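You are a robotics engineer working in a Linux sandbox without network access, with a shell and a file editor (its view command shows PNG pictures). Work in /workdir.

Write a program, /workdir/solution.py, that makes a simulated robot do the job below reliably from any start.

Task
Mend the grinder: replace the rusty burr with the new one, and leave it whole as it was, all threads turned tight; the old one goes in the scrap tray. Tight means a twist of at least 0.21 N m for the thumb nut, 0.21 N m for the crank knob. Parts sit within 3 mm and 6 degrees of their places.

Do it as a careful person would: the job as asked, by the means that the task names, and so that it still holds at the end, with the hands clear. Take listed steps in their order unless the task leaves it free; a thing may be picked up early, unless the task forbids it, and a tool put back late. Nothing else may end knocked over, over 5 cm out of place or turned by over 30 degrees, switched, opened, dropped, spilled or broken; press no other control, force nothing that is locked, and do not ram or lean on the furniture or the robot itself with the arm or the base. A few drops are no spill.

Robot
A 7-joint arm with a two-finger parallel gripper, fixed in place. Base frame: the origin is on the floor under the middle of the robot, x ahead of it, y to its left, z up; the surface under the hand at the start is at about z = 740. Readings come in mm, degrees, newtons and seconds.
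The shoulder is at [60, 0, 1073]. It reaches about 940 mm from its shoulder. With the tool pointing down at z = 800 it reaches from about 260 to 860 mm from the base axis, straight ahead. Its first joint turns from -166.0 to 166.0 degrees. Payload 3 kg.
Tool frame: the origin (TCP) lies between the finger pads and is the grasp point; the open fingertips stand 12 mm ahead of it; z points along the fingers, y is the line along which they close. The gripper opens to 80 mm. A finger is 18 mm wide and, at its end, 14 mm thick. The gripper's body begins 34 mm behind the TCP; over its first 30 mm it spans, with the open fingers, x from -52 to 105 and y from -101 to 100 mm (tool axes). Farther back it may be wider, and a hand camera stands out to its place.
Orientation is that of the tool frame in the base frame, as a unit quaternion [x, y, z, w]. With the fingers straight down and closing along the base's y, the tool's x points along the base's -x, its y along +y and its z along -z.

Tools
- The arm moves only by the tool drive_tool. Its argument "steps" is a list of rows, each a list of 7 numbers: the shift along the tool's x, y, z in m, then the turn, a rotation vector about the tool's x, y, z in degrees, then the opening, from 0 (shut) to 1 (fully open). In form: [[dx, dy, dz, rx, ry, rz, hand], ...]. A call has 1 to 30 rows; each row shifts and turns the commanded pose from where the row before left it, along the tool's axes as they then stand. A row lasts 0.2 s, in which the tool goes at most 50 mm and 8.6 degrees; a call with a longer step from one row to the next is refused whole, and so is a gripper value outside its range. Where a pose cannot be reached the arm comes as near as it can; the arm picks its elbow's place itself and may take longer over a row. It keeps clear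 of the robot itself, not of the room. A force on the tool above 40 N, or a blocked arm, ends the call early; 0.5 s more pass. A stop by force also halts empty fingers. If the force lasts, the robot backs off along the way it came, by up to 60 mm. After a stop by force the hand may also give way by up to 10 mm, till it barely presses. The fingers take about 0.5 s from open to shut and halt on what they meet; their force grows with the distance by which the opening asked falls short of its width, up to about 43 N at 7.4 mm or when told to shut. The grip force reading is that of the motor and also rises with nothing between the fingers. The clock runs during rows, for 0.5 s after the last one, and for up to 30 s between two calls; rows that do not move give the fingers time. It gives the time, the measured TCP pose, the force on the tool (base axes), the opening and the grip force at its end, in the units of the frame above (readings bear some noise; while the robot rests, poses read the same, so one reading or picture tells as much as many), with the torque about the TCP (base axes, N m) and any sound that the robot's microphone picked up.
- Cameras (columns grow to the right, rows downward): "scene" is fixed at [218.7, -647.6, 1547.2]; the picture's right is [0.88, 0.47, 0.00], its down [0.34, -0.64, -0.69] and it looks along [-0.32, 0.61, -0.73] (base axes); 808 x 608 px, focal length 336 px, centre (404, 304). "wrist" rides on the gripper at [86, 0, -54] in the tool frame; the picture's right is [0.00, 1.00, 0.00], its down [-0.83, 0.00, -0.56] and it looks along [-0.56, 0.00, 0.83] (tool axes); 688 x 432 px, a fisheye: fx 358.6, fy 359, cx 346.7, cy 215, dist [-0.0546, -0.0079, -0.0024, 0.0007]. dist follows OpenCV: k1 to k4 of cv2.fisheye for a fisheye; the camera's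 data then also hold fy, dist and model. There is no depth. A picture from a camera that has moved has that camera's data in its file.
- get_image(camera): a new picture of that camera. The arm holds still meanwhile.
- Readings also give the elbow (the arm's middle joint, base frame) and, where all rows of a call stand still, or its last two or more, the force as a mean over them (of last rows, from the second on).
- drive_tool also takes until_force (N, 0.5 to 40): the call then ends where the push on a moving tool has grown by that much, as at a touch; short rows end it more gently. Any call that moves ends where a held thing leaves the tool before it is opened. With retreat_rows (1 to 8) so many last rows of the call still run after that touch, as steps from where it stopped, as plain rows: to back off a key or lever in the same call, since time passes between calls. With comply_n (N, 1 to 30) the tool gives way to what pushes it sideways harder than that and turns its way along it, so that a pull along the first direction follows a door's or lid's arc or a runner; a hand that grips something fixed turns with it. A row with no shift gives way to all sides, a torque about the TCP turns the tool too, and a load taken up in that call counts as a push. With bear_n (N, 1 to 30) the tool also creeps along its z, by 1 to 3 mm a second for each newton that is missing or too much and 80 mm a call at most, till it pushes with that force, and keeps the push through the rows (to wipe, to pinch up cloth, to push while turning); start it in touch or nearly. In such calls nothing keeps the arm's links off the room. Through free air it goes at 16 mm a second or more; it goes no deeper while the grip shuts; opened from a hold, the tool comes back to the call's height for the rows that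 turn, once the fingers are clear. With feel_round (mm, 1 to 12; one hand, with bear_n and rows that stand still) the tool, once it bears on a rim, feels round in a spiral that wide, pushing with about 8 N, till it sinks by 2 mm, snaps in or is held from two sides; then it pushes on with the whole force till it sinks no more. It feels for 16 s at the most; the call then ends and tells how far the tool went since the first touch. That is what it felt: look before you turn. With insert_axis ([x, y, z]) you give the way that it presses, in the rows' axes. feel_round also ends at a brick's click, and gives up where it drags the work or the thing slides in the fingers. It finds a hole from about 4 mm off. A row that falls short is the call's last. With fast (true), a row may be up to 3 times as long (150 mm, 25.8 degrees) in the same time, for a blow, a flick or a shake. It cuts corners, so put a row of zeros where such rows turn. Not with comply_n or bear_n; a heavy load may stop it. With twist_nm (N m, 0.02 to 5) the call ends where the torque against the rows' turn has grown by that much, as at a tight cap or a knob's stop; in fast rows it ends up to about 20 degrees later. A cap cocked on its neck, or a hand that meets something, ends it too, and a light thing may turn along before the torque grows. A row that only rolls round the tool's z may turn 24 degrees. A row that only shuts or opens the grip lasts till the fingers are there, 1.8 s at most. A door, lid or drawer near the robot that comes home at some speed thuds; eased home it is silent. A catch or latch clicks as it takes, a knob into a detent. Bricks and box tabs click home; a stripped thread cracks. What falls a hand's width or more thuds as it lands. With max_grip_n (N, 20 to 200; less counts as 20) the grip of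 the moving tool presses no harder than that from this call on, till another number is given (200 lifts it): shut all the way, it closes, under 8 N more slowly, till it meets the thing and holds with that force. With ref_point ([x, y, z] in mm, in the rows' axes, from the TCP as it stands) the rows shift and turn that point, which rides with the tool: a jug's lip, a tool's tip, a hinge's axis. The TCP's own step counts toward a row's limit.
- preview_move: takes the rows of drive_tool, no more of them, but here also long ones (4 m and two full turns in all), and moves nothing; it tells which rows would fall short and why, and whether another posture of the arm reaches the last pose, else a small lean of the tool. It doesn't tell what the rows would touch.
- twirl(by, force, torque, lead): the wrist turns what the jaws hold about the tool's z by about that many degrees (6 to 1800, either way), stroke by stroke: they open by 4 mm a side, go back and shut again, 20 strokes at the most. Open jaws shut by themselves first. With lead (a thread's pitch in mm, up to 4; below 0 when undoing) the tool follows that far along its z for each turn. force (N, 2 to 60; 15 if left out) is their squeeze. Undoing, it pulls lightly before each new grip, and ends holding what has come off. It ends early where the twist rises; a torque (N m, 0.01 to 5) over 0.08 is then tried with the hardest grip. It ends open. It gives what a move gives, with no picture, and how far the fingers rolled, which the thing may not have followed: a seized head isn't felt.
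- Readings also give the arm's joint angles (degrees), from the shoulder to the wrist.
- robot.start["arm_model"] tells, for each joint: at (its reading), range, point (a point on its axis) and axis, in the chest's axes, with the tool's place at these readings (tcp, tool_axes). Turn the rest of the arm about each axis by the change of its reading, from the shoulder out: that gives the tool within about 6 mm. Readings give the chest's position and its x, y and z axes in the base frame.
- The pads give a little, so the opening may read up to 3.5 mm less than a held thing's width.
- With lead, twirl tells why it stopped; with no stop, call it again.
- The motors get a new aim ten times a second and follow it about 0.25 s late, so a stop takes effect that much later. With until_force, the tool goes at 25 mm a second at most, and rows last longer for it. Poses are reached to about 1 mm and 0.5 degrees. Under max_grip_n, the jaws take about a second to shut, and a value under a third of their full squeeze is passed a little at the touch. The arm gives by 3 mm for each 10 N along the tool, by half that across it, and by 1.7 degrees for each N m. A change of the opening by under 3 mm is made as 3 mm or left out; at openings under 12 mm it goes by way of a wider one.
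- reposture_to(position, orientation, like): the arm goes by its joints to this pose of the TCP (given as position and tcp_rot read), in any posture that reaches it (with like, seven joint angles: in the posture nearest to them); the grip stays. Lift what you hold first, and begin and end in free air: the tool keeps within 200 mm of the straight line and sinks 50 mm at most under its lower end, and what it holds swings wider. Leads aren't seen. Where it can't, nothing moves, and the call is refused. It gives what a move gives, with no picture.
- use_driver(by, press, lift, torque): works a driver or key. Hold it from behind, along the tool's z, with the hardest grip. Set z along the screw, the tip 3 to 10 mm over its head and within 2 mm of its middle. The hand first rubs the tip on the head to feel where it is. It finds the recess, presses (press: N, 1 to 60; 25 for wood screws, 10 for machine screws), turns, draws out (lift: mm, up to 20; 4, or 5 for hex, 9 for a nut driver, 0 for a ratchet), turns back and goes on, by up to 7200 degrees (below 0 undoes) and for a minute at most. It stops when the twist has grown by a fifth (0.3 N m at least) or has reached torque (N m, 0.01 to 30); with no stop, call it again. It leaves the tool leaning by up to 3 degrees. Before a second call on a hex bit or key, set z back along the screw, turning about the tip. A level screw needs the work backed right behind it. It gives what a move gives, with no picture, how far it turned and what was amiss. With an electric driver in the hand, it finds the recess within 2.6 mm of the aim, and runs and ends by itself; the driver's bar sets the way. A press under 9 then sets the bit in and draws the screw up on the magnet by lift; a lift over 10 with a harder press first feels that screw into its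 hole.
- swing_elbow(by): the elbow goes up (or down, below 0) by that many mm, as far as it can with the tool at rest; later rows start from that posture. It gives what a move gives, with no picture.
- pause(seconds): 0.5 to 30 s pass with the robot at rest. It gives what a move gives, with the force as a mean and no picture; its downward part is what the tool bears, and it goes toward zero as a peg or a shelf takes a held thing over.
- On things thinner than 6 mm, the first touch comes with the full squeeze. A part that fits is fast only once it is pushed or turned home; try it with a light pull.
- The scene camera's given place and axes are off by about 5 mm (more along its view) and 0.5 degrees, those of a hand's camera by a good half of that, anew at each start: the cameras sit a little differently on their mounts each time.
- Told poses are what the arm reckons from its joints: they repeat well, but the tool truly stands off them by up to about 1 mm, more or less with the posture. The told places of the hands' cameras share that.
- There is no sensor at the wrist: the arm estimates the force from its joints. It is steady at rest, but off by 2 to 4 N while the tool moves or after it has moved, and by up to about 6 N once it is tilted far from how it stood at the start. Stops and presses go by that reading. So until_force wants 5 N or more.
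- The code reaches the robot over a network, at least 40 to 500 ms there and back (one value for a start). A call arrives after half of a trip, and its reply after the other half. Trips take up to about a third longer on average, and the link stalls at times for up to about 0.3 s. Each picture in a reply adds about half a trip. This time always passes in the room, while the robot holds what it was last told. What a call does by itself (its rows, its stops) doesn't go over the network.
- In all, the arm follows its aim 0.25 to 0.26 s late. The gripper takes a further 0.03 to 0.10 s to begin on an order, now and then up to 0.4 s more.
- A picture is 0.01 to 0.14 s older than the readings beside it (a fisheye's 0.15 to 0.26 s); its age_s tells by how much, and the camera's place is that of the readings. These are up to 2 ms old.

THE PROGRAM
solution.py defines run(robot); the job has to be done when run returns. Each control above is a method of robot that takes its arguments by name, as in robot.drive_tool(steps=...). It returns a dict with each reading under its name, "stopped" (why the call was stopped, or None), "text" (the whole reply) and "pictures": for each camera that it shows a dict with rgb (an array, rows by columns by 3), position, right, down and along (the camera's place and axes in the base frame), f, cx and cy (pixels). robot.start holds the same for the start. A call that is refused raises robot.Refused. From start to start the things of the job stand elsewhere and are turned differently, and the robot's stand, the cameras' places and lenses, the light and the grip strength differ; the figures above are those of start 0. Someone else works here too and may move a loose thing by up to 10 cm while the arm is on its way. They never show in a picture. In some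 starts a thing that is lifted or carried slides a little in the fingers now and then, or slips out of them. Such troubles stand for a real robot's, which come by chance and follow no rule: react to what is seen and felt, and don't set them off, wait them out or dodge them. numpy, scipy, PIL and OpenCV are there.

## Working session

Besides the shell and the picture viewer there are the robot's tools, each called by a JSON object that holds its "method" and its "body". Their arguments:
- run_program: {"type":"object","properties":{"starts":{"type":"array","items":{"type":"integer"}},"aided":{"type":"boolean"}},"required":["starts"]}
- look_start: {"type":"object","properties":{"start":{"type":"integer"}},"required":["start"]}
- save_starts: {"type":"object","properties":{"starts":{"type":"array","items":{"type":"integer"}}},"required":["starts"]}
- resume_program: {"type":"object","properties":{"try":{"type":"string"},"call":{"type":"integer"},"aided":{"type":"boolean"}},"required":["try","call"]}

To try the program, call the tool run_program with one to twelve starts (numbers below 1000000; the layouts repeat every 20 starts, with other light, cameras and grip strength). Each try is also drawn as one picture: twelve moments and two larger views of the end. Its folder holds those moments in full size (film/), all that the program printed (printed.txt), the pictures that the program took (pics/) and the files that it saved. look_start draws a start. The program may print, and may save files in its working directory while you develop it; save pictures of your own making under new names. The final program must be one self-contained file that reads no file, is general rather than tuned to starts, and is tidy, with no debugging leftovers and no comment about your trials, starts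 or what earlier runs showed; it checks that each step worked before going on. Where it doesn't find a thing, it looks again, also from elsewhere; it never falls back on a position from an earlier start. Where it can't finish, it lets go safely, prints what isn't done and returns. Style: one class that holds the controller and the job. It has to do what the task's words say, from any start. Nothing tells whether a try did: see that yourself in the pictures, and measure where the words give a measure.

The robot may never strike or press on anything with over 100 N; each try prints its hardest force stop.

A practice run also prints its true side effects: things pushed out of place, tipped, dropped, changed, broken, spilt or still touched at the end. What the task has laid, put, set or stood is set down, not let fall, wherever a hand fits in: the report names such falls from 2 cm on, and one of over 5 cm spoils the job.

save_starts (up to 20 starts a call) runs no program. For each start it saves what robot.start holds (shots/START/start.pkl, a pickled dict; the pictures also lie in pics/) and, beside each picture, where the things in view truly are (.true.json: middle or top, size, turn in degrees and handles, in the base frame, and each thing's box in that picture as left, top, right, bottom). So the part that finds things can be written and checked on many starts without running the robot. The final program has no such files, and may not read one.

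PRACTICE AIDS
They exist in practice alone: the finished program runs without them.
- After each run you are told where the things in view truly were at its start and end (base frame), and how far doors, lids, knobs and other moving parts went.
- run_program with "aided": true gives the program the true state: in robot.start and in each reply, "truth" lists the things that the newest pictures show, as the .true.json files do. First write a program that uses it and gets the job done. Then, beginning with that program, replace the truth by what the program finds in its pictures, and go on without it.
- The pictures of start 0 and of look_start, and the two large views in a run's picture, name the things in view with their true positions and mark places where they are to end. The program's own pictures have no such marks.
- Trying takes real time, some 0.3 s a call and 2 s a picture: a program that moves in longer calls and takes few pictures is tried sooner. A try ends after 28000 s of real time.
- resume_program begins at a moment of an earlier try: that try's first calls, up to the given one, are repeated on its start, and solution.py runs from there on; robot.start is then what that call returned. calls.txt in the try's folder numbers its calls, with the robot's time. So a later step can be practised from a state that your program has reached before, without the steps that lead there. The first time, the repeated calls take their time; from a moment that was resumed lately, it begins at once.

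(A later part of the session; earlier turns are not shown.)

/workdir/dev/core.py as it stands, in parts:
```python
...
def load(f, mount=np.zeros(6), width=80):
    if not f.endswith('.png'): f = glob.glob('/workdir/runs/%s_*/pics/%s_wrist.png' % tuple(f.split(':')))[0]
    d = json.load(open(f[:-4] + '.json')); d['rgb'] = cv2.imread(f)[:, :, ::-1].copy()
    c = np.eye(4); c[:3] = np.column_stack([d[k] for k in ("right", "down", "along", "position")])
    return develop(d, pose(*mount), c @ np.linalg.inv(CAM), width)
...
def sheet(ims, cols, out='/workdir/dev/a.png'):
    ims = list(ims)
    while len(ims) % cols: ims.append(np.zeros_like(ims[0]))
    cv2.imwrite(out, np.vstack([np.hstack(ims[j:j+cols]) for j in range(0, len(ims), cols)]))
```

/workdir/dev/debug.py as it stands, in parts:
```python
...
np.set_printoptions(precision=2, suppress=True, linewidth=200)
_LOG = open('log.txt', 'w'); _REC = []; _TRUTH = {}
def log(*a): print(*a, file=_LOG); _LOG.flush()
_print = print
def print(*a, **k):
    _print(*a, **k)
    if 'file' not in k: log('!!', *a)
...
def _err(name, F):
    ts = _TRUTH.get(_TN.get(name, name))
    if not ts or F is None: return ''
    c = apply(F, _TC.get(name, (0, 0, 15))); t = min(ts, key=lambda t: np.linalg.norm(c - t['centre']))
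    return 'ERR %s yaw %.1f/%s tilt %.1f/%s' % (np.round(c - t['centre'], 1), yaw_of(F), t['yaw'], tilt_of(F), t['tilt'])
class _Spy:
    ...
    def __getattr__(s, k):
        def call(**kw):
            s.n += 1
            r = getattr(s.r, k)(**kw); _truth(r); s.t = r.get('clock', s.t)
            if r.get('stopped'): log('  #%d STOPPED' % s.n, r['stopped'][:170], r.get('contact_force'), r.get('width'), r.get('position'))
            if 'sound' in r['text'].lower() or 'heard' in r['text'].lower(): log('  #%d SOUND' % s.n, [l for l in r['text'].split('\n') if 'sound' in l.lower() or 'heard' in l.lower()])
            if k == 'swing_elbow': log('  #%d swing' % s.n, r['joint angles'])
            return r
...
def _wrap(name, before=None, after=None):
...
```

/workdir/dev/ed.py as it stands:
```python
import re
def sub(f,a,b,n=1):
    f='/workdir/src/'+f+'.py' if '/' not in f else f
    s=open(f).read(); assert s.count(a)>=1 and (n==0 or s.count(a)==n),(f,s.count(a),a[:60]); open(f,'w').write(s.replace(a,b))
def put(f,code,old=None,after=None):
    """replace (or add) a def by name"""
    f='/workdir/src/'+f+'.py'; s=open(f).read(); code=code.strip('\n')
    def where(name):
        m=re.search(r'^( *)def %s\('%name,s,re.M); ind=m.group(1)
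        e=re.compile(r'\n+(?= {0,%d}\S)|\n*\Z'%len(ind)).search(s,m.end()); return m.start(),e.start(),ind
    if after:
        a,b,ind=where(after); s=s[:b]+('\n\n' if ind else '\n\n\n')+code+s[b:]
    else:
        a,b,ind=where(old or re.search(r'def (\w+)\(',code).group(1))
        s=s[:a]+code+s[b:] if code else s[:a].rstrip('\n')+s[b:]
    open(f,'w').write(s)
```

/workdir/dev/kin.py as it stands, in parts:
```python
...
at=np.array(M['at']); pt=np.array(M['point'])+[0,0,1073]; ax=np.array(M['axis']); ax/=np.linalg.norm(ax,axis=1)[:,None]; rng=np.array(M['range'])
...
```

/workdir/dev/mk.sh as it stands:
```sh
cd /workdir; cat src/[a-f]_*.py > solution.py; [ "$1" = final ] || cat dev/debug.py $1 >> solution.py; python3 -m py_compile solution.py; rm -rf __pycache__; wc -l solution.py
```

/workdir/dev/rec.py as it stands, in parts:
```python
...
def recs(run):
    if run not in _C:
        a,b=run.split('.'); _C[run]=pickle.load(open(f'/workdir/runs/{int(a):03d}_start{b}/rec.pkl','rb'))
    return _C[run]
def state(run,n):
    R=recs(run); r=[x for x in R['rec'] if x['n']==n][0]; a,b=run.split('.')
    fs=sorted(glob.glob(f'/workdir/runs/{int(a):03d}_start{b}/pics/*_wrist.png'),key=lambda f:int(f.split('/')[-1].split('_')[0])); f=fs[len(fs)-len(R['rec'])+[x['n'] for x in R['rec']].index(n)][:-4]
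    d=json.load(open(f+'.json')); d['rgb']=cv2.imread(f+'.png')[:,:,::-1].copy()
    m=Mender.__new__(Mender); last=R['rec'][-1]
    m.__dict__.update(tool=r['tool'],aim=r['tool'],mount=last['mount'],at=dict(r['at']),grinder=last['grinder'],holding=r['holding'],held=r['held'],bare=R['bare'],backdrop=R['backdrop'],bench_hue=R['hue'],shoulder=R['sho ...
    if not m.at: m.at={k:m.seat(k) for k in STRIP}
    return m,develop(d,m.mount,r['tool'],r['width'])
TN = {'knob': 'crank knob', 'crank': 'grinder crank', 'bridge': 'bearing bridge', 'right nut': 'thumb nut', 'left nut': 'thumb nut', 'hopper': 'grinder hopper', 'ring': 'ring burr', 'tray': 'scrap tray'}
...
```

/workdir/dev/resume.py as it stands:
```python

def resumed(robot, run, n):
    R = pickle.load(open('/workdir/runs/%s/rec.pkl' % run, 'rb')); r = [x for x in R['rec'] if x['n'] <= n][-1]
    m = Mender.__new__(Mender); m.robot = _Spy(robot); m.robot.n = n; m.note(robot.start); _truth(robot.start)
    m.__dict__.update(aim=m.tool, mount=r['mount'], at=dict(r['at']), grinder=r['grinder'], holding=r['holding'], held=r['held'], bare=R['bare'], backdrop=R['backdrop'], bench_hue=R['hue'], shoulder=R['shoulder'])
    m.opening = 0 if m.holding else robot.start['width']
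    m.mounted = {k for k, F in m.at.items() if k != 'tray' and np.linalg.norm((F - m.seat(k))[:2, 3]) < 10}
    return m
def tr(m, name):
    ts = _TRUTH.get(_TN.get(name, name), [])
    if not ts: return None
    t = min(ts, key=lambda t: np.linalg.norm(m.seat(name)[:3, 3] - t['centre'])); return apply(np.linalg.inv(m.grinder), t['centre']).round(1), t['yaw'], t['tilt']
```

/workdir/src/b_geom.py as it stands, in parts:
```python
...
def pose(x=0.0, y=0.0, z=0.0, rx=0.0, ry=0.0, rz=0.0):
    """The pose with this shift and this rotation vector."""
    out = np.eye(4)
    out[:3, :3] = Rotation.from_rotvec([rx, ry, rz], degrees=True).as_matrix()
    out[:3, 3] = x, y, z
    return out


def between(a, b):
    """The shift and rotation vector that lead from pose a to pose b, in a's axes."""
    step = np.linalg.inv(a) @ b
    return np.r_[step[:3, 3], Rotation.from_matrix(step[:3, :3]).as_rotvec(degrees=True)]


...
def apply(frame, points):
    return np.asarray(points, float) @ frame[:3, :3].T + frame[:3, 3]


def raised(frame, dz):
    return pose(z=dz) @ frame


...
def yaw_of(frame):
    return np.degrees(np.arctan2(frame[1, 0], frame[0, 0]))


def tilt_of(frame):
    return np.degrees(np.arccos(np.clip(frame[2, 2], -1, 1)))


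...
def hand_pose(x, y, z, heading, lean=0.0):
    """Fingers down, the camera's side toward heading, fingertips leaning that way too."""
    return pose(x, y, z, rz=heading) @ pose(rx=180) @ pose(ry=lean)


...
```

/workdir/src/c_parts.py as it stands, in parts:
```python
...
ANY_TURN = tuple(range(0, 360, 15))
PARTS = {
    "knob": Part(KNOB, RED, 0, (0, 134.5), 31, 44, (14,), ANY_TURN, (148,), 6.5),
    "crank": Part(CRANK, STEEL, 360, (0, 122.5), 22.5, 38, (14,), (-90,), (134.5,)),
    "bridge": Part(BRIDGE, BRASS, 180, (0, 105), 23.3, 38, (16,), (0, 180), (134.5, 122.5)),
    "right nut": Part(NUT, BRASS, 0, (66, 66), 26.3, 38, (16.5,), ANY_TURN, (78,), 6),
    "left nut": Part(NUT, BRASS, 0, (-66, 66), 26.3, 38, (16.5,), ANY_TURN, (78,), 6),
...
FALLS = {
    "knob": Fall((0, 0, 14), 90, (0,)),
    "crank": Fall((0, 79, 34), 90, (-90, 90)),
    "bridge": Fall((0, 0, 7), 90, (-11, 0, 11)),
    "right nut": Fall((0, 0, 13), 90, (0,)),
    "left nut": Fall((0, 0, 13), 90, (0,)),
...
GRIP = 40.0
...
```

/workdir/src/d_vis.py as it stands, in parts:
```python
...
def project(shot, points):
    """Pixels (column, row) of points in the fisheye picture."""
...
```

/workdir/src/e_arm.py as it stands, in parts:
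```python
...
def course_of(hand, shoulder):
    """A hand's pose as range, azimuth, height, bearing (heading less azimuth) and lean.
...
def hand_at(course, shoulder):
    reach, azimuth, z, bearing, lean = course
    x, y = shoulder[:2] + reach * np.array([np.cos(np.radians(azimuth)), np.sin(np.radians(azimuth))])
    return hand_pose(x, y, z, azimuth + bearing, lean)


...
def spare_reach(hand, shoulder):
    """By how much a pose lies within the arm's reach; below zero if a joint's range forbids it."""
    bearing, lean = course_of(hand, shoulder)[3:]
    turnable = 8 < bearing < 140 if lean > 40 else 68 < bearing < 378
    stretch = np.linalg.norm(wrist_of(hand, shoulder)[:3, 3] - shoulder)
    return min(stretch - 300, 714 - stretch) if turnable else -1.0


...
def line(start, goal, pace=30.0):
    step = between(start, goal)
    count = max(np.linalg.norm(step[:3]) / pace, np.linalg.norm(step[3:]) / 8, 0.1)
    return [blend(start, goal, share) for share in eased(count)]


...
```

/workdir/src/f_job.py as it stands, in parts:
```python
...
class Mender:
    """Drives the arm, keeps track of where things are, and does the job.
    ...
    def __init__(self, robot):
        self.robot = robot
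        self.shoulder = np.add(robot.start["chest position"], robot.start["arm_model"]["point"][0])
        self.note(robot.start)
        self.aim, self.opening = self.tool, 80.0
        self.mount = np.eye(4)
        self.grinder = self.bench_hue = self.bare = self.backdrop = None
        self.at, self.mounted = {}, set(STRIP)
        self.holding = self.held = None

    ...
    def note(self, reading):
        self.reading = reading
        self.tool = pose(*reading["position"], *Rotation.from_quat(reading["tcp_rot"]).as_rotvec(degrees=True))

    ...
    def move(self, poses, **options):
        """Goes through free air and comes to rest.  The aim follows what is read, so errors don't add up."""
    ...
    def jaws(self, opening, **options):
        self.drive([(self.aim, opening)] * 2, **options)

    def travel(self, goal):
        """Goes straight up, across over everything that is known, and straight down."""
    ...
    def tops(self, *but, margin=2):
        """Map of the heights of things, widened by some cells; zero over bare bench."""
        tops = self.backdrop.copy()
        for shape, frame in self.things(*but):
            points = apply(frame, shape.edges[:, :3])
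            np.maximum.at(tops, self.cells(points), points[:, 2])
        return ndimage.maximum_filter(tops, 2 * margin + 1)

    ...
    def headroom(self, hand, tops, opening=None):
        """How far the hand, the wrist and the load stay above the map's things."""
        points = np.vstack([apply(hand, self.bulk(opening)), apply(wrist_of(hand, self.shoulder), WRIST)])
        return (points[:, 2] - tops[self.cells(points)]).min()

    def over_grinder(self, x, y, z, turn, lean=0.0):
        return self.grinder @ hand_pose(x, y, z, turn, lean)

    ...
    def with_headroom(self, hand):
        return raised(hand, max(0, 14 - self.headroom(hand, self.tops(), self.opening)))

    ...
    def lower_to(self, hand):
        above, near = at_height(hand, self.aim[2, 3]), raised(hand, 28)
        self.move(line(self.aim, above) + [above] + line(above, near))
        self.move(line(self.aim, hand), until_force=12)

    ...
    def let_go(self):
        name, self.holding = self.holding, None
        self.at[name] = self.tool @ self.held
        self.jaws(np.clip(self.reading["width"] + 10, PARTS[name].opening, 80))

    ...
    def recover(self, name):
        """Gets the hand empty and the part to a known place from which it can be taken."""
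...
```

```bash
cd /workdir && cat > dev/drop.py <<'EOF'
def toss(m, name, x, y, z, lean=55, pick=-25):
    """development test: lets a part fall from a tilted hand, then runs the recovery"""
    log('#### toss', name, x, y, z, lean)
    try:
        part = PARTS[name]
        turns = (90, 270) if name == 'bridge' else (0, 180) if name == 'crank' else (90, 270) if name == 'hopper' else ANY_TURN
        for turn in turns:
            p = apply(m.at[name], FALLS[name].waist); p[2] = max(p[2], m.grinder[2, 3] + (15.5 if name == 'bridge' else 17))
            hand = hand_pose(*p, yaw_of(m.at[name]) + turn, pick if name != 'bridge' else -5) @ pose(z=2 * (name == 'bridge'))
            op = 74 if name == 'bridge' else part.opening
            if spare_reach(hand, m.shoulder) > 5 and m.headroom(hand, m.tops(name), op) > 1: break
        else: return log('no toss grip')
        m.opening = op; m.travel(m.with_headroom(raised(hand, 45))); m.lower_to(hand); m.jaws(0, max_grip_n=GRIP)
        m.holding, m.held = name, np.linalg.inv(m.tool) @ m.at[name]
        m.move(line(m.aim, raised(m.aim, 20), 8))
        c = course_of(m.over_grinder(x, y, z, 0), m.shoulder)
        m.travel(m.with_headroom(hand_at([*c[:3], 90, lean], m.shoulder)))
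        m.let_go(); m.jaws(80); m.robot.pause(seconds=2)
    except Exception: return log(traceback.format_exc()[-500:])
    for _ in range(2):
        try: m.recover(name); break
        except (RuntimeError, m.robot.Refused) as e: log('!!', e)
    log('#### result', name, _err(name, m.at[name]))
def finish(m):
    pickle.dump(dict(rec=_REC, bare=m.bare, backdrop=m.backdrop, hue=m.bench_hue, shoulder=m.shoulder), open('rec.pkl', 'wb'))
EOF
cat > /tmp/x.py <<'EOF'
def run(robot):
    m = resumed(robot, '021_start0', 214)
    try:
        for name in ('right nut', 'knob', 'bridge', 'new burr', 'ring', 'crank', 'hopper', 'rusty burr'):
            x, y, _ = apply(np.linalg.inv(m.grinder), apply(m.at[name], FALLS[name].waist))
            toss(m, name, x, y, 40, 62)
    except Exception: log(traceback.format_exc()[-900:])
    finish(m)
EOF
cat >> dev/debug.py <<'EOF'
_wrap('let_go', lambda s: log('  #%d let_go' % s.robot.n, s.reading['width'], course_of(s.tool, s.shoulder).round(), 'tilt %.0f' % tilt_of(s.tool @ s.held)) if tilt_of(s.tool @ s.held) > 3 else None)
EOF
sh dev/mk.sh "dev/resume.py dev/drop.py /tmp/x.py"
```

```text
1425 solution.py
```

{"method": "resume_program", "body": {"try": "021_start0", "call": 214, "aided": true}}

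```text
start 0: the program ran to its end; ended at 1236 s after 236 calls; force stops 0; side effects: cm hopper is still touched; picture: runs/023_start0/film.png
truly, at the start (base frame, mm): new burr middle [660.0, 313.0, 755.0], turned -158.0 degrees; ring burr middle [550.0, 409.0, 787.0], turned -45.0 degrees; grinder hopper middle [550.0, 409.0, 822.0], turned -45.0 degrees; bearing bridge middle [550.0, 409.0, 854.0], turned -45.0 degrees; grinder crank middle [578.0, 437.0, 890.0], turned -45.0 degrees; thumb nut middle [503.0, 455.0, 814.0], turned -45.0 degrees; thumb nut middle [597.0, 362.0, 814.0], turned -45.0 degrees; crank knob middle [550.0, 409.0, 884.0], turned -45.0 degrees; scrap tray top [424.0, 678.0, 744.0], turned -153.0 degrees; scrap tray middle [424.0, 678.0, 752.0], turned -63.0 degrees
truly, at the end (base frame, mm): new burr middle [660.0, 313.0, 755.0], turned -158.0 degrees; ring burr middle [281.0, 394.0, 753.0], turned 36.0 degrees; grinder hopper middle [318.0, 488.0, 806.0], turned 76.0 degrees; bearing bridge middle [366.0, 479.0, 749.0], turned -28.0 degrees; grinder crank middle [674.0, 213.0, 753.0], turned 122.0 degrees; thumb nut middle [437.0, 522.0, 747.0], turned 81.0 degrees; thumb nut middle [395.0, 367.0, 747.0], turned -65.0 degrees; rusty burr middle [253.0, 536.0, 755.0], turned 21.0 degrees; scrap tray middle [424.0, 678.0, 752.0], turned -63.0 degrees
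```

```bash
cd /workdir && cut -c1-200 runs/023_start0/log.txt | head -150
```

```text
#### toss right nut -79.52011919044641 -139.4403476232352 40 62
  #224 let_go 25.2 [495.  48. 804.  90.  62.] tilt 87
== recover right nut #227 t=614 cpu=1
== hunt right nut #228 t=615 cpu=1
  spot right nut True [0.81 0.81 0.41 0.38] ERR [-1.1 -0.6 -4.9] yaw -3.6/24.0 tilt 0.7/180
== rescue right nut #238 t=642 cpu=3
  #245 press 0.5 [ 0.06 -0.41] [-1.0, -0.9, 0.9] foot 0.5
  spot right nut True [0.78 0.78 0.41 0.39] ERR [ -1.1  -0.6 -10.8] yaw 3.1/-20.0 tilt 0.5/179
== rescue right nut #252 t=680 cpu=4
  #259 press 0.0 [-0.14  0.09] [-0.8, -1.0, 0.1] foot 0.1
  spot right nut True [0.8  0.79 0.4  0.36] ERR [-0.7 -1.1 -5. ] yaw 2.8/-66.0 tilt 0.4/180
== rescue right nut #266 t=719 cpu=6
  #273 press -0.2 [-0.04  0.59] [0.5, -0.7, -0.7] foot -0.2
  spot right nut True [0.82 0.81 0.42 0.41] ERR [-1.3 -1.1 -4.9] yaw -4.5/-111.0 tilt 0.4/180
== rescue right nut #280 t=758 cpu=7
  #287 press -0.6 [ 0.26 -0.11] [-0.6, -1.0, -1.4] foot -0.6
  spot right nut True [0.79 0.77 0.39 0.38] ERR [-0.6 -0.3 -4.7] yaw 3.4/-157.0 tilt 0.5/180
== rescue right nut #294 t=797 cpu=9
  #301 press 0.1 [0.56 0.39] [-0.1, 0.3, 0.0] foot 0.1
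  spot right nut True [0.79 0.77 0.4  0.39] ERR [ -0.6  -0.9 -10.7] yaw -1.7/158.0 tilt 0.3/179
!! the right nut does not come to stand
== recover right nut #308 t=835 cpu=11
== hunt right nut #309 t=838 cpu=11
  spot right nut True [0.81 0.79 0.42 0.42] ERR [ -0.6  -0.9 -10.7] yaw -4.1/158.0 tilt 0.5/179
== rescue right nut #318 t=863 cpu=13
  #325 press -0.3 [0.16 0.19] [0.0, -0.3, 0.4] foot -0.2
  spot right nut True [0.81 0.8  0.38 0.29] ERR [-0.7 -0.8 -4.7] yaw -3.4/113.0 tilt 0.7/180
== rescue right nut #332 t=901 cpu=14
  #339 press 0.0 [-0.04  0.59] [-1.2, -0.8, -0.5] foot 0.1
  spot right nut True [0.79 0.78 0.39 0.39] ERR [ -0.5  -1.5 -11. ] yaw -3.2/69.0 tilt 0.7/179
== rescue right nut #346 t=940 cpu=16
  #353 press -0.5 [ 0.46 -0.11] [-0.9, -2.2, -1.4] foot -0.4
  spot right nut True [0.81 0.79 0.41 0.39] ERR [-1.1 -0.8 -4.8] yaw -2.8/23.0 tilt 0.3/180
== rescue right nut #360 t=979 cpu=18
  #367 press 0.2 [0.56 0.39] [1.7, -2.6, 0.0] foot 0.2
  spot right nut True [0.78 0.77 0.41 0.4 ] ERR [ -0.   -0.7 -10.9] yaw 4.1/-19.0 tilt 1.0/180
== rescue right nut #374 t=1017 cpu=19
  #381 press 0.5 [-0.04 -0.01] [-1.9, -0.4, 1.1] foot 0.6
  spot right nut True [0.81 0.8  0.4  0.4 ] ERR [-1.  -1.1 -5. ] yaw -1.5/-65.0 tilt 0.5/180
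!! the right nut does not come to stand
#### result right nut ERR [-1.  -1.1 -5. ] yaw -1.5/-65.0 tilt 0.5/180
#### toss knob 19.701540857231876 -159.4308531904087 40 62
  #395 let_go 29.6 [482.  36. 817.  90.  62.] tilt 87
== recover knob #398 t=1086 cpu=21
== hunt knob #399 t=1087 cpu=21
  spot knob True [0.72 0.65 0.39 0.36] ERR [-1.3  0.4 -0.7] yaw 1.3/52.0 tilt 178.5/180
== rescue knob #408 t=1114 cpu=24
  #415 press 2.1 [0.48 0.23] [1.4, -1.7, 4.9] foot 19.5
  #415 let_go 30.7 [501.  36. 757. 240.   0.] tilt 179
!! the hand fell short of its goal
== recover knob #421 t=1151 cpu=25
== hunt knob #422 t=1152 cpu=25
!! the hand fell short of its goal
#### result knob ERR [ 0.6 -0.1 -0.5] yaw 51.6/103.0 tilt 178.7/180
#### toss bridge -179.466856168851 -79.53060600261631 40 62
= op; m.travel(m.with_headroom(raised(hand, 45))); m.lower_to(hand); m.jaws(0, max_grip_n=GRIP)
                    ~~~~~~~~^^^^^^^^^^^^^^^^^^^^^^^^^^^^^^^^^^^
  File "solution.py", line 702, in travel
    self.move(line(self.aim, way[0]) + way + way[-1:] + line(way[-1], goal))
    ~~~~~~~~~^^^^^^^^^^^^^^^^^^^^^^^^^^^^^^^^^^^^^^^^^^^^^^^^^^^^^^^^^^^^^^^
  File "solution.py", line 683, in move
    raise RuntimeError("the hand fell short of its goal")
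RuntimeError: the hand fell short of its goal

#### toss new burr 144.9680509595638 9.81369644612073 40 62
= op; m.travel(m.with_headroom(raised(hand, 45))); m.lower_to(hand); m.jaws(0, max_grip_n=GRIP)
                    ~~~~~~~~^^^^^^^^^^^^^^^^^^^^^^^^^^^^^^^^^^^
  File "solution.py", line 702, in travel
    self.move(line(self.aim, way[0]) + way + way[-1:] + line(way[-1], goal))
    ~~~~~~~~~^^^^^^^^^^^^^^^^^^^^^^^^^^^^^^^^^^^^^^^^^^^^^^^^^^^^^^^^^^^^^^^
  File "solution.py", line 683, in move
    raise RuntimeError("the hand fell short of its goal")
RuntimeError: the hand fell short of its goal

#### toss ring -179.84390132651993 -199.73546851897447 40 62
= op; m.travel(m.with_headroom(raised(hand, 45))); m.lower_to(hand); m.jaws(0, max_grip_n=GRIP)
                    ~~~~~~~~^^^^^^^^^^^^^^^^^^^^^^^^^^^^^^^^^^^
  File "solution.py", line 702, in travel
    self.move(line(self.aim, way[0]) + way + way[-1:] + line(way[-1], goal))
    ~~~~~~~~~^^^^^^^^^^^^^^^^^^^^^^^^^^^^^^^^^^^^^^^^^^^^^^^^^^^^^^^^^^^^^^^
  File "solution.py", line 683, in move
    raise RuntimeError("the hand fell short of its goal")
RuntimeError: the hand fell short of its goal

#### toss crank 238.36077855814708 -109.55259818173977 40 62
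ine 1409, in toss
    m.travel(m.with_headroom(hand_at([*c[:3], 90, lean], m.shoulder)))
    ~~~~~~~~^^^^^^^^^^^^^^^^^^^^^^^^^^^^^^^^^^^^^^^^^^^^^^^^^^^^^^^^^^
  File "solution.py", line 702, in travel
    self.move(line(self.aim, way[0]) + way + way[-1:] + line(way[-1], goal))
    ~~~~~~~~~^^^^^^^^^^^^^^^^^^^^^^^^^^^^^^^^^^^^^^^^^^^^^^^^^^^^^^^^^^^^^^^
  File "solution.py", line 683, in move
    raise RuntimeError("the hand fell short of its goal")
RuntimeError: the hand fell short of its goal

#### toss hopper 120.47039514913817 -220.26082218500193 40 62
ine 1409, in toss
    m.travel(m.with_headroom(hand_at([*c[:3], 90, lean], m.shoulder)))
    ~~~~~~~~^^^^^^^^^^^^^^^^^^^^^^^^^^^^^^^^^^^^^^^^^^^^^^^^^^^^^^^^^^
  File "solution.py", line 702, in travel
    self.move(line(self.aim, way[0]) + way + way[-1:] + line(way[-1], goal))
    ~~~~~~~~~^^^^^^^^^^^^^^^^^^^^^^^^^^^^^^^^^^^^^^^^^^^^^^^^^^^^^^^^^^^^^^^
  File "solution.py", line 683, in move
    raise RuntimeError("the hand fell short of its goal")
RuntimeError: the hand fell short of its goal

#### toss rusty burr -300.2086822216464 -119.68274374489954 40 62
= op; m.travel(m.with_headroom(raised(hand, 45))); m.lower_to(hand); m.jaws(0, max_grip_n=GRIP)
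                    ~~~~~~~~^^^^^^^^^^^^^^^^^^^^^^^^^^^^^^^^^^^
  File "solution.py", line 702, in travel
    self.move(line(self.aim, way[0]) + way + way[-1:] + line(way[-1], goal))
    ~~~~~~~~~^^^^^^^^^^^^^^^^^^^^^^^^^^^^^^^^^^^^^^^^^^^^^^^^^^^^^^^^^^^^^^^
  File "solution.py", line 683, in move
    raise RuntimeError("the hand fell short of its goal")
RuntimeError: the hand fell short of its goal
```

```bash
cd /workdir && python3 - <<'EOF'
exec(open('/workdir/dev/rec.py').read())
ns=[r['n'] for r in recs('23.0')['rec']]; print(ns)
ims=[]
for n,name in [(n,'right nut') for n in ns[1:4]]+[(n,'knob') for n in ns if 400<n<=408][-3:]:
    m,s=state('23.0',n); c=np.array(min(m.truth[TN[name]],key=lambda t:np.linalg.norm(m.at[name][:3,3]-t['centre']))['centre'],float)
    u,v=project(s,c); M=np.array([[4,0,200-4*u],[0,4,200-4*v]])
    ims.append(cv2.warpAffine(s.rgb[:,:,::-1],M,(400,400),flags=cv2.INTER_CUBIC).clip(0,255).astype('u1'))
sheet(ims,3)
EOF
cat dev/kin.py | head -60
```

```text
[231, 234, 236, 238, 248, 250, 252, 262, 264, 266, 276, 278, 280, 290, 292, 294, 304, 306, 308, 311, 314, 316, 318, 328, 330, 332, 342, 344, 346, 356, 358, 360, 370, 372, 374, 384, 386, 388, 402, 404, 406, 408, 418, 420, 424, 426, 428]
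import numpy as np, pickle
from scipy.spatial.transform import Rotation as Rot
M = pickle.load(open('/workdir/shots/0/start.pkl','rb'))['arm_model']
at=np.array(M['at']); pt=np.array(M['point'])+[0,0,1073]; ax=np.array(M['axis']); ax/=np.linalg.norm(ax,axis=1)[:,None]; rng=np.array(M['range'])
def fk(q):
    R=np.eye(3); t=np.zeros(3); P=[];A=[]
    for i in range(7):
        p=R@pt[i]+t; a=R@ax[i]; P.append(p);A.append(a)
        Q=Rot.from_rotvec(a*np.radians(q[i]-at[i])).as_matrix()
        R=Q@R; t=Q@(t-p)+p
    return R@(np.array(M['tcp'])+[0,0,1073])+t, R@np.array(M['tool_axes']).T, np.array(P), np.array(A)
def down(yaw, pitch=0.0):
    c, s = np.cos(np.radians(yaw)), np.sin(np.radians(yaw))
    return np.array([[c, s, 0], [s, -c, 0], [0, 0, -1.0]]) @ Rot.from_euler('y', -pitch, degrees=True).as_matrix()
def jac(q):
    p,R,P,A=fk(q)
    return np.vstack([np.cross(A,p-P).T/1000, A.T])
def ik(p,R,q,fix=None,it=60):
    q=np.array(q,float)
    for _ in range(it):
        p0,R0,P,A=fk(q)
        e=np.r_[(p-p0)/1000,Rot.from_matrix(R@R0.T).as_rotvec()]
        if np.linalg.norm(e)<1e-4: return q
        J=np.vstack([np.cross(A,p0-P).T/1000, A.T])
        if fix is not None: J[:,fix]=0
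        d=np.degrees(J.T@np.linalg.solve(J@J.T+1e-4*np.eye(6),e))
        q+=d*min(1,15/np.abs(d).max())
    return None
if __name__=='__main__':
    np.set_printoptions(precision=1,suppress=True,linewidth=200)
    for q in ([-26.6, 78.9, 48.3, 82.0, -83.4, -3.7, -166.3],[-31.8, 78.5, 64.4, 117.5, -158.9, 33.4, -91.7],[-3.7, 73.3, 62.6, 128.9, -157.6, 62.8, -68.6],[1.1, 36.9, 43.2, 105.5, -32.2, 50.4, -166.0],[-0.3, 37.3, 45.0, 105.4, -33.4, 51.7, -165.6],[47.7, 16.9, -8.9, 99.4, 2.9, 64.0, -7.2],[-36.5, 59.9, 74.1, 123.4, -139.1, 28.4, -94.2]):
        p,R,P,A=fk(q); print(p,'elbow',P[3],'wrist',P[5],'j7',P[6], 'null', 100*np.linalg.svd(jac(q))[2][-1])
    for c,yaw in (([550,409],-45),([578,-100],-90),([621,480],-45),([373,-444],-135)):
        print(c)
        for q5 in range(-160,161,20):
            for seed in ([yaw+90,40,0,110,q5,-10,-180-q5],[yaw+90-50,60,60,110,q5,10,-180-q5],[yaw+90+50,60,-60,110,q5,10,-180-q5]):
                q=ik(np.r_[c,803],down(yaw+90,-55),seed,4)
                if q is not None:
                    q[6]=(q[6]+225)%360-225
                    if np.all(q>rng[:,0]) and np.all(q<rng[:,1]):
                        P=fk(q)[2]; print('  ',q,'elbow',P[3],'wrist',P[5]); break
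```

View /workdir/dev/a.png

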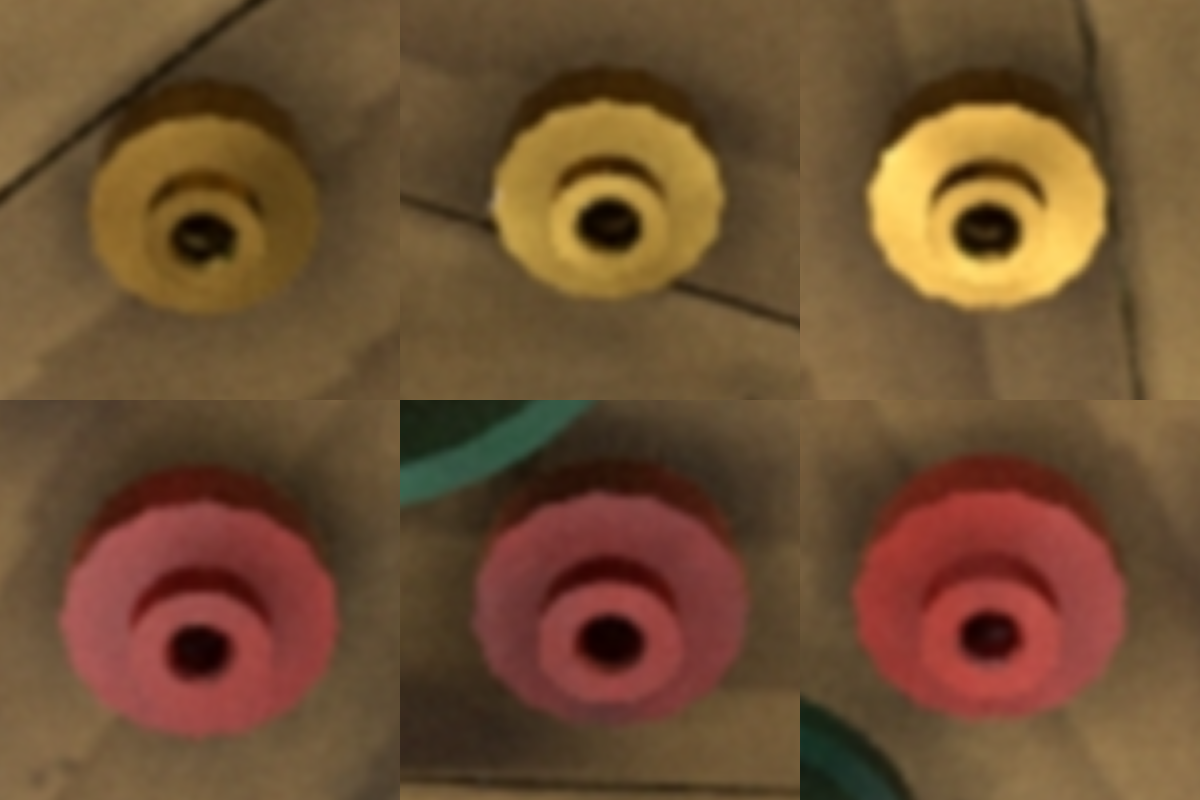

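View /workdir/runs/023_start0/film.png

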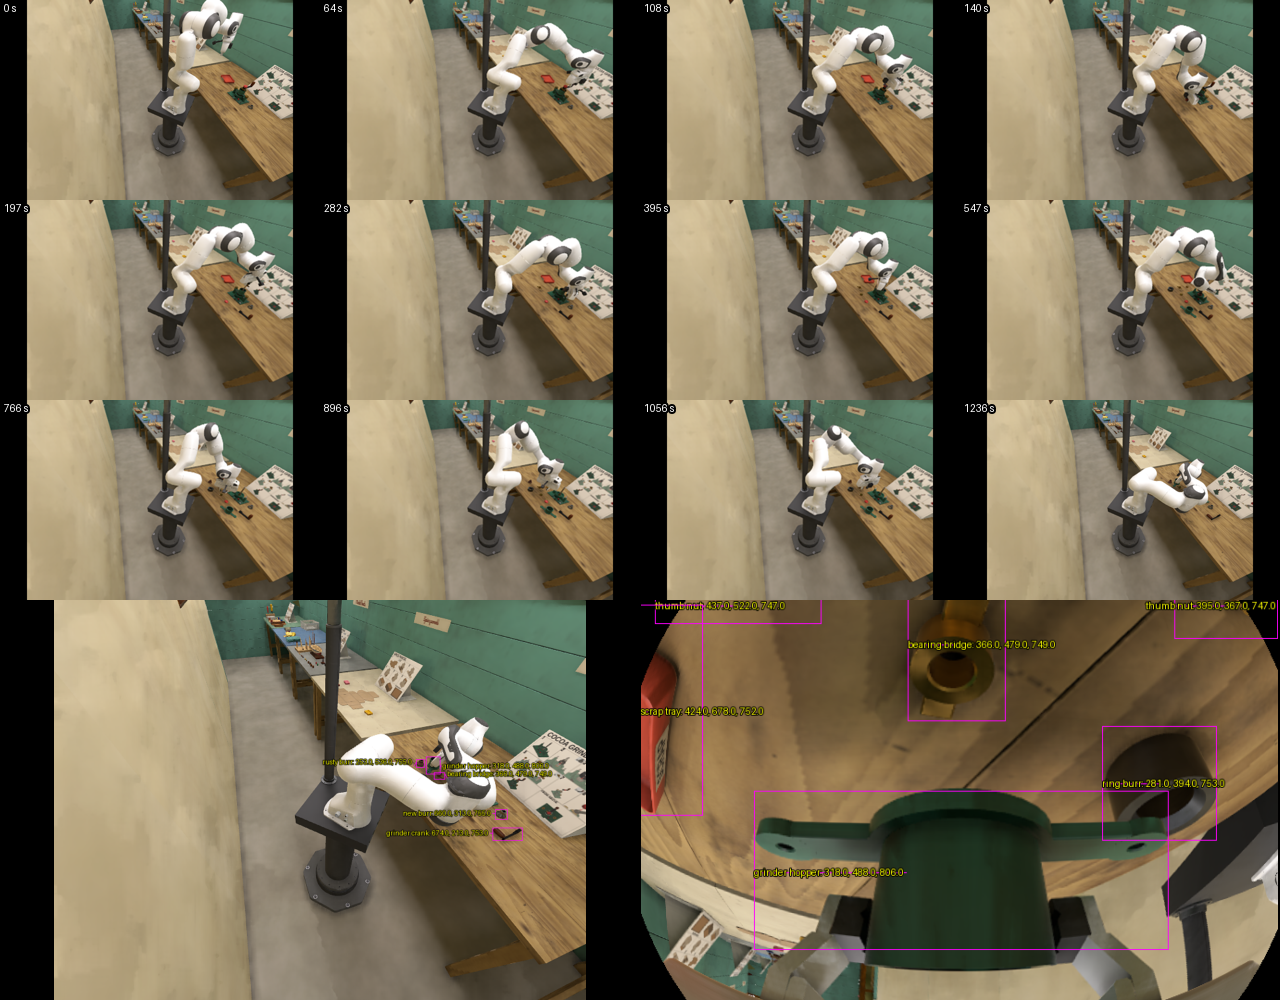

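```bash
cd /workdir && cat > /tmp/x.py <<'EOF'
def run(robot):
    m = resumed(robot, '021_start0', 214)
    def J(tag): log(tag, m.robot.t, np.round(m.reading['joint angles']), np.round(m.reading['elbow']), between(m.aim, m.tool).round(1), m.reading['stopped'])
    J('start')
    def loops(n):
        for k in range(n):
            for c in ([495, 48, 900, 320, 0], [495, 48, 900, 80, 0], [500, 36, 850, 180, 0]):
                m.travel(hand_at(c, m.shoulder))
            J('loop')
    loops(6)
    for by in (200, 200, 30):
        try: m.note(m.robot.swing_elbow(by=by)); J('swing'); log(m.reading['text'][:200])
        except robot.Refused as e: log(e)
    loops(6)
    m.travel(hand_at([500, 36, 1070, 180, 0], m.shoulder)); J('high')
    q = m.reading['joint angles']
    m.note(m.robot.reposture_to(position=m.reading['position'], orientation=m.reading['tcp_rot'], like=[36, 10, 0, 110, 0, 60, 0])); J('reposture')
    loops(2)
EOF
sh dev/mk.sh "dev/resume.py /tmp/x.py"
```

```text
1410 solution.py
```

{"method": "resume_program", "body": {"try": "021_start0", "call": 214, "aided": true}}

```text
start 0: the program ran to its end; ended at 870 s after 63 calls; force stops 0; side effects: none; picture: runs/024_start0/film.png
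truly, at the start (base frame, mm): new burr middle [660.0, 313.0, 755.0], turned -158.0 degrees; ring burr middle [550.0, 409.0, 787.0], turned -45.0 degrees; grinder hopper middle [550.0, 409.0, 822.0], turned -45.0 degrees; bearing bridge middle [550.0, 409.0, 854.0], turned -45.0 degrees; grinder crank middle [578.0, 437.0, 890.0], turned -45.0 degrees; thumb nut middle [503.0, 455.0, 814.0], turned -45.0 degrees; thumb nut middle [597.0, 362.0, 814.0], turned -45.0 degrees; crank knob middle [550.0, 409.0, 884.0], turned -45.0 degrees; scrap tray top [424.0, 678.0, 744.0], turned -153.0 degrees; scrap tray middle [424.0, 678.0, 752.0], turned -63.0 degrees
truly, at the end (base frame, mm): new burr middle [660.0, 313.0, 755.0], turned -158.0 degrees; ring burr middle [281.0, 394.0, 753.0], turned 36.0 degrees; grinder hopper middle [480.0, 167.0, 762.0], turned -28.0 degrees; bearing bridge middle [366.0, 479.0, 749.0], turned -28.0 degrees; grinder crank middle [611.0, 186.0, 768.0], turned -128.0 degrees; thumb nut middle [437.0, 522.0, 747.0], turned 81.0 degrees; thumb nut middle [395.0, 366.0, 747.0], turned -7.0 degrees; crank knob middle [451.0, 282.0, 750.0], turned -47.0 degrees; rusty burr middle [253.0, 536.0, 755.0], turned 21.0 degrees; scrap tray top [424.0, 678.0, 744.0], turned -153.0 degrees; scrap tray middle [424.0, 678.0, 752.0], turned -63.0 degrees; leaflet middle [829.0, 509.0, 873.0], turned -51.0 degrees
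```

```bash
cd /workdir && cut -c1-220 runs/024_start0/log.txt | head -70; cat runs/024_start0/printed.txt | tail
```

```text
start 0 [ 32.  31.  30. 126.  85.  36.  33.] [ 229.  153. 1307.] [-0. -0.  0.  0.  0. -0.] None
loop 597.7 [ 21.  15.  14. 138.  -7.  28.   5.] [ 201.   76. 1358.] [ 1.4 -0.3  0.  -0.1  0.1  0.2] None
loop 618.0 [ 24.  15.  12. 138.  -7.  28.   5.] [ 199.   79. 1358.] [ 0.6 -0.1  0.   0.2  0.   0.1] None
loop 638.2 [ 22.  15.  13. 137.  -7.  28.   5.] [ 201.   77. 1357.] [ 0.1  0.2 -0.3  0.   0.2  0.3] None
loop 658.5 [ 20.  15.  14. 138.  -8.  28.   5.] [ 202.   75. 1357.] [ 0.1 -0.4 -0.1 -0.2 -0.  -0.1] None
loop 678.7 [ 23.  15.  12. 137.  -7.  28.   5.] [ 200.   78. 1357.] [-0.1 -0.5 -0.1  0.1  0.   0.2] None
loop 698.7 [ 21.  15.  14. 138.  -8.  28.   6.] [ 201.   76. 1357.] [ 0.5 -0.2 -0.1  0.1  0.   0.1] None
  #240 swing [21.2, 15.1, 13.9, 137.5, -7.8, 28.1, 5.7]
swing 699.6 [ 21.  15.  14. 138.  -8.  28.   6.] [ 201.   76. 1357.] [ 0.5 -0.2 -0.2  0.1  0.   0.1] None
clock: 699.6
position: [464.2, 293.3, 850.2]
tcp_rot: [-0.308, 0.951, -0.001, 0.0]
contact_force: [-0.9, -1.8, 0.4]
wrist_torque: [0.05, -0.14, 0.19]
width: 44.1
gripper_force: 0.0
joint angles: [21.2
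  #241 swing [21.2, 15.1, 13.9, 137.5, -7.8, 28.1, 5.7]
swing 700.5 [ 21.  15.  14. 138.  -8.  28.   6.] [ 201.   76. 1357.] [ 0.5 -0.2 -0.1  0.1  0.   0.1] None
clock: 700.5
position: [464.2, 293.3, 850.1]
tcp_rot: [-0.308, 0.951, -0.001, 0.0]
contact_force: [-0.9, -1.8, 0.4]
wrist_torque: [0.04, -0.15, 0.19]
width: 44.1
gripper_force: 0.2
joint angles: [21.2
  #242 swing [21.2, 15.1, 13.9, 137.5, -7.8, 28.1, 5.7]
swing 701.4 [ 21.  15.  14. 138.  -8.  28.   6.] [ 201.   76. 1357.] [ 0.5 -0.2 -0.1  0.1  0.   0.1] None
clock: 701.4
position: [464.2, 293.3, 850.1]
tcp_rot: [-0.308, 0.951, -0.001, 0.0]
contact_force: [-0.8, -1.8, 0.4]
wrist_torque: [0.05, -0.13, 0.19]
width: 44.1
gripper_force: 0.1
joint angles: [21.2
loop 721.6 [ 20.  15.  15. 137.  -8.  28.   6.] [ 203.   75. 1357.] [-0.  -0.3  0.1 -0.1 -0.   0.2] None
loop 741.8 [ 20.  15.  16. 137.  -8.  28.   6.] [ 203.   74. 1357.] [ 0.1 -0.1 -0.4 -0.   0.1  0.1] None
loop 762.1 [ 22.  15.  14. 138.  -7.  28.   5.] [ 201.   77. 1357.] [ 0.2 -0.4  0.2 -0.1 -0.   0.2] None
loop 782.3 [ 20.  15.  15. 137.  -8.  28.   6.] [ 203.   75. 1357.] [ 0.1 -0.2  0.3 -0.1 -0.  -0. ] None
loop 802.4 [ 20.  15.  15. 137.  -8.  28.   6.] [ 203.   74. 1357.] [-0.2 -0.2  0.1 -0.1  0.1 -0. ] None
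loop 822.4 [ 19.  15.  16. 137.  -8.  28.   6.] [ 203.   74. 1357.] [ 0.1 -0.3 -0.1 -0.1  0.1 -0. ] None
high 826.2 [ 18.  -8.  18. 128.   3.  60.  -2.] [  83.   34. 1397.] [-0.  -0.3 -0.  -0.   0.1  0.1] None
reposture 827.4 [ 31.  -8.   5. 128.   1.  60.  -1.] [  89.   26. 1397.] [-0.1 -0.1 -0.  -0.   0.1  0.1] None
loop 849.6 [ 52.  15. -15. 138.   9.  28.  -6.] [ 175.  113. 1357.] [ 0.2 -0.3  0.3 -0.1 -0.   0.1] None
loop 869.9 [ 49.  15. -13. 137.   7.  28.  -5.] [ 178.  109. 1357.] [ 0.3 -0.2 -0.3 -0.1  0.1  0.3] None
```

```bash
cd /workdir && python3 - <<'EOF'
exec(open('/workdir/dev/ed.py').read())
sub('/workdir/dev/debug.py', "            if r.get('stopped'): log(", "            if 'joint angles' in r: _print(s.n, k, np.round(r['joint angles']), np.round(r['elbow']), np.round(r['position']), r['contact_force'], r['width'], file=_JL, flush=True)\n            if r.get('stopped') and 'torque grew' not in r['stopped']: log(")
sub('/workdir/dev/debug.py', "_LOG = open('log.txt', 'w');", "_LOG = open('log.txt', 'w'); _JL = open('joints.txt', 'w');")
sub('/workdir/dev/debug.py', "if k == 'swing_elbow':", "if k in ('swing_elbow', 'reposture_to'):")
EOF
cat > /tmp/x.py <<'EOF'
def run(robot):
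    m = resumed(robot, '023_start0', 388)
    def J(tag): log(tag, m.robot.t, np.round(m.reading['joint angles']), np.round(m.reading['elbow']), between(m.aim, m.tool).round(1), m.reading['stopped'])
    J('start')
    def loops(n):
        for k in range(n):
            for c in ([495, 48, 850, 320, 0], [495, 48, 850, 80, 0], [500, 36, 800, 180, 0]):
                m.travel(hand_at(c, m.shoulder)); J('loop')
    loops(1)
    for by in (200, 200, 30):
        try: m.note(m.robot.swing_elbow(by=by)); J('swing')
        except robot.Refused as e: log(e)
    loops(2)
    m.travel(hand_at([560, 36, 1000, 180, 0], m.shoulder)); J('high')
    q = m.reading['joint angles']
    m.note(m.robot.reposture_to(position=m.reading['position'], orientation=m.reading['tcp_rot'], like=[36, 10, 0, 110, 0, 60, 0])); J('reposture')
    loops(1)
EOF
sh dev/mk.sh "dev/resume.py /tmp/x.py"; python3 -c "
import pickle;print(pickle.load(open('/workdir/shots/0/start.pkl','rb'))['arm_model']['range'])"
```

```text
1410 solution.py
[[-164.0, 164.0], [-99.0, 99.0], [-164.0, 164.0], [6.0, 174.0], [-164.0, 164.0], [-33.0, 179.0], [-209.0, 119.0]]
```

{"method": "resume_program", "body": {"try": "023_start0", "call": 388, "aided": true}}

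```text
start 0: the program ran to its end; ended at 1151 s after 23 calls; force stops 0; side effects: none; picture: runs/025_start0/film.png
truly, at the start (base frame, mm): new burr middle [660.0, 313.0, 755.0], turned -158.0 degrees; ring burr middle [550.0, 409.0, 787.0], turned -45.0 degrees; grinder hopper middle [550.0, 409.0, 822.0], turned -45.0 degrees; bearing bridge middle [550.0, 409.0, 854.0], turned -45.0 degrees; grinder crank middle [578.0, 437.0, 890.0], turned -45.0 degrees; thumb nut middle [503.0, 455.0, 814.0], turned -45.0 degrees; thumb nut middle [597.0, 362.0, 814.0], turned -45.0 degrees; crank knob middle [550.0, 409.0, 884.0], turned -45.0 degrees; scrap tray top [424.0, 678.0, 744.0], turned -153.0 degrees; scrap tray middle [424.0, 678.0, 752.0], turned -63.0 degrees
truly, at the end (base frame, mm): new burr middle [660.0, 313.0, 755.0], turned -158.0 degrees; ring burr middle [281.0, 394.0, 753.0], turned 36.0 degrees; grinder hopper middle [480.0, 167.0, 762.0], turned -28.0 degrees; bearing bridge middle [366.0, 479.0, 749.0], turned -28.0 degrees; grinder crank middle [611.0, 186.0, 768.0], turned -128.0 degrees; thumb nut middle [437.0, 522.0, 747.0], turned 81.0 degrees; thumb nut middle [395.0, 367.0, 747.0], turned -65.0 degrees; crank knob middle [451.0, 282.0, 750.0], turned -47.0 degrees; rusty burr middle [253.0, 536.0, 755.0], turned 21.0 degrees; scrap tray top [424.0, 678.0, 744.0], turned -153.0 degrees; scrap tray middle [424.0, 678.0, 752.0], turned -63.0 degrees; leaflet middle [829.0, 509.0, 873.0], turned -51.0 degrees
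```

```bash
cd /workdir && cut -c1-220 runs/025_start0/log.txt | head -70; cat runs/025_start0/printed.txt | tail
```

```text
start 0 [123.  53. -73. 133.  69.  55.  56.] [ -20.  266. 1246.] [-0.  0.  0. -0.  0.  0.] None
loop 1065.5 [  97.   21.  -46.  137.   30.   31. -161.] [  98.  173. 1347.] [ 0.1  0.1  0.4  0.  -0.  -0.1] None
loop 1074.6 [125.  52. -75. 133.  68.  55.  56.] [ -24.  262. 1249.] [-0.2 -0.   0.1  0.  -0.1 -0.1] None
loop 1079.4 [100.  45. -59. 131.  64.  42. -42.] [  85.  262. 1266.] [ 0.1  0.   0.1  0.   0.2 -0. ] None
  #394 swing [54.0, 23.2, -15.8, 136.1, 15.7, 22.5, -11.3]
swing 1081.2 [ 54.  23. -16. 136.  16.  22. -11.] [ 194.  146. 1332.] [ 0.2 -0.5 -0.2  0.2  0.1 -0.1] None
  #395 swing [54.0, 23.2, -15.8, 136.0, 15.9, 22.5, -11.5]
swing 1082.1 [ 54.  23. -16. 136.  16.  22. -12.] [ 194.  146. 1332.] [ 0.2 -0.2 -0.2  0.1  0.1 -0.1] None
  #396 swing [54.0, 23.2, -15.8, 136.0, 15.9, 22.5, -11.5]
swing 1083.0 [ 54.  23. -16. 136.  16.  22. -12.] [ 194.  146. 1332.] [ 0.3 -0.3 -0.1  0.1  0.1 -0.1] None
loop 1089.4 [  39.   14.    8.  138.   -5.   28. -137.] [ 174.  109. 1359.] [ 0.2  0.2  0.1 -0.2  0.1 -0.2] None
loop 1098.4 [ 78.  16. -28. 138.  16.  29.  89.] [ 132.  146. 1356.] [-0.  -0.   0.1  0.3  0.  -0. ] None
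loop 1103.3 [ 51.  23. -13. 136.  14.  22. -10.] [ 198.  141. 1333.] [ 0.2 -0.1 -0.  -0.1 -0.1 -0. ] None
loop 1109.7 [  39.   14.    9.  138.   -5.   28. -136.] [ 175.  108. 1359.] [ 0.3  0.4  0.2 -0.2 -0.1  0.1] None
loop 1118.7 [ 76.  16. -27. 138.  15.  28.  89.] [ 133.  144. 1357.] [ 0.  -0.2  0.2 -0.1  0.1 -0.1] None
loop 1123.5 [ 50.  23. -13. 136.  13.  22.  -9.] [ 199.  140. 1333.] [ 0.4 -0.3  0.1  0.   0.   0.1] None
high 1127.3 [ 52.   7. -16. 121.   2.  52.  -2.] [ 150.   77. 1377.] [ 0.  -0.3  0.   0.1  0.   0.1] None
  #406 swing [35.1, 6.6, 0.9, 121.2, -0.3, 52.2, 0.3]
reposture 1128.7 [ 35.   7.   1. 121.  -0.  52.   0.] [ 156.   69. 1377.] [ 0.  -0.5 -0.4  0.1  0.   0.2] None
loop 1136.7 [  38.   14.   10.  138.   -6.   28. -136.] [ 176.  107. 1359.] [ 0.1  0.5  0.1 -0.2 -0.   0.1] None
loop 1145.8 [ 78.  16. -28. 138.  16.  28.  89.] [ 131.  146. 1356.] [-0.7 -0.   0.1 -0.  -0.1  0.1] None
loop 1150.6 [ 52.  23. -14. 136.  14.  22. -10.] [ 198.  143. 1332.] [ 0.1 -0.2  0.4  0.1  0.1 -0. ] None
```

```bash
cd /workdir && grep -l preview runs/*/calls.txt; grep -n "preview" dev/*.py | head; grep -h -i -E "fall short|would|reach" runs/00*/log.txt runs/01[0-4]*/log.txt | cut -c1-400 | head -12
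```

```text
runs/011_start0/calls.txt
{'stopped': None, 'text': 'every row is in reach', 'every row is in reach': '', 'pictures': {}}
```

```bash
cd /workdir && cat > /tmp/x.py <<'EOF'
def run(robot):
    m = Mender(_Spy(robot))
    m.travel(hand_at([550, -85, 1100, 180, 0], m.shoulder))
    for b in (80, 120, 150, 180, 210, 240, 290, 360):
        for l in (-25, 0, 20, 38):
            out = []
            try:
                m.travel(hand_at([680, -85, 760, b, l], m.shoulder))
                if abs(m.reading['joint angles'][2]) > 30: m.note(m.robot.swing_elbow(by=200))
                for r in (680, 600, 540, 480, 420, 360):
                    m.move(line(m.aim, hand_at([r, -85, 760, b, l], m.shoulder)))
                    q = m.reading['joint angles']; out.append('%d:[%d %d %d %d %d]' % (r, q[2], q[3], q[4], q[5], q[6]))
                    if m.reading['elbow'][2] < 1200 and r < 600: break
            except Exception as e:
                q = m.reading['joint angles']; out.append('X %s %s' % (np.round(q), str(e)[:30]))
                try:
                    m.move(line(m.aim, hand_at([680, -85, 800, b, l], m.shoulder))); m.note(m.robot.swing_elbow(by=300))
                except Exception as e: out.append('XX')
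            log(b, l, *out)
EOF
sh dev/mk.sh "dev/resume.py /tmp/x.py"
```

```text
1412 solution.py
```

{"method": "run_program", "body": {"starts": [0], "aided": true}}

```text
start 0: the program ran to its end; ended at 441 s after 216 calls; force stops 0; side effects: none; picture: runs/026_start0/film.png
truly, at the start (base frame, mm): new burr middle [660.0, 313.0, 755.0], turned -158.0 degrees; ring burr middle [550.0, 409.0, 787.0], turned -45.0 degrees; grinder hopper middle [550.0, 409.0, 822.0], turned -45.0 degrees; bearing bridge middle [550.0, 409.0, 854.0], turned -45.0 degrees; grinder crank middle [578.0, 437.0, 890.0], turned -45.0 degrees; thumb nut middle [503.0, 455.0, 814.0], turned -45.0 degrees; thumb nut middle [597.0, 362.0, 814.0], turned -45.0 degrees; crank knob middle [550.0, 409.0, 884.0], turned -45.0 degrees; scrap tray top [424.0, 678.0, 744.0], turned -153.0 degrees; scrap tray middle [424.0, 678.0, 752.0], turned -63.0 degrees
truly, at the end (base frame, mm): new burr middle [660.0, 313.0, 755.0], turned -158.0 degrees; ring burr middle [550.0, 409.0, 787.0], turned -45.0 degrees; grinder hopper middle [550.0, 409.0, 822.0], turned -45.0 degrees; bearing bridge middle [550.0, 409.0, 854.0], turned -45.0 degrees; grinder crank middle [578.0, 437.0, 890.0], turned -45.0 degrees; thumb nut middle [503.0, 455.0, 814.0], turned -45.0 degrees; thumb nut middle [597.0, 362.0, 814.0], turned -45.0 degrees; crank knob middle [550.0, 409.0, 884.0], turned -45.0 degrees; scrap tray top [424.0, 678.0, 744.0], turned -153.0 degrees
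```

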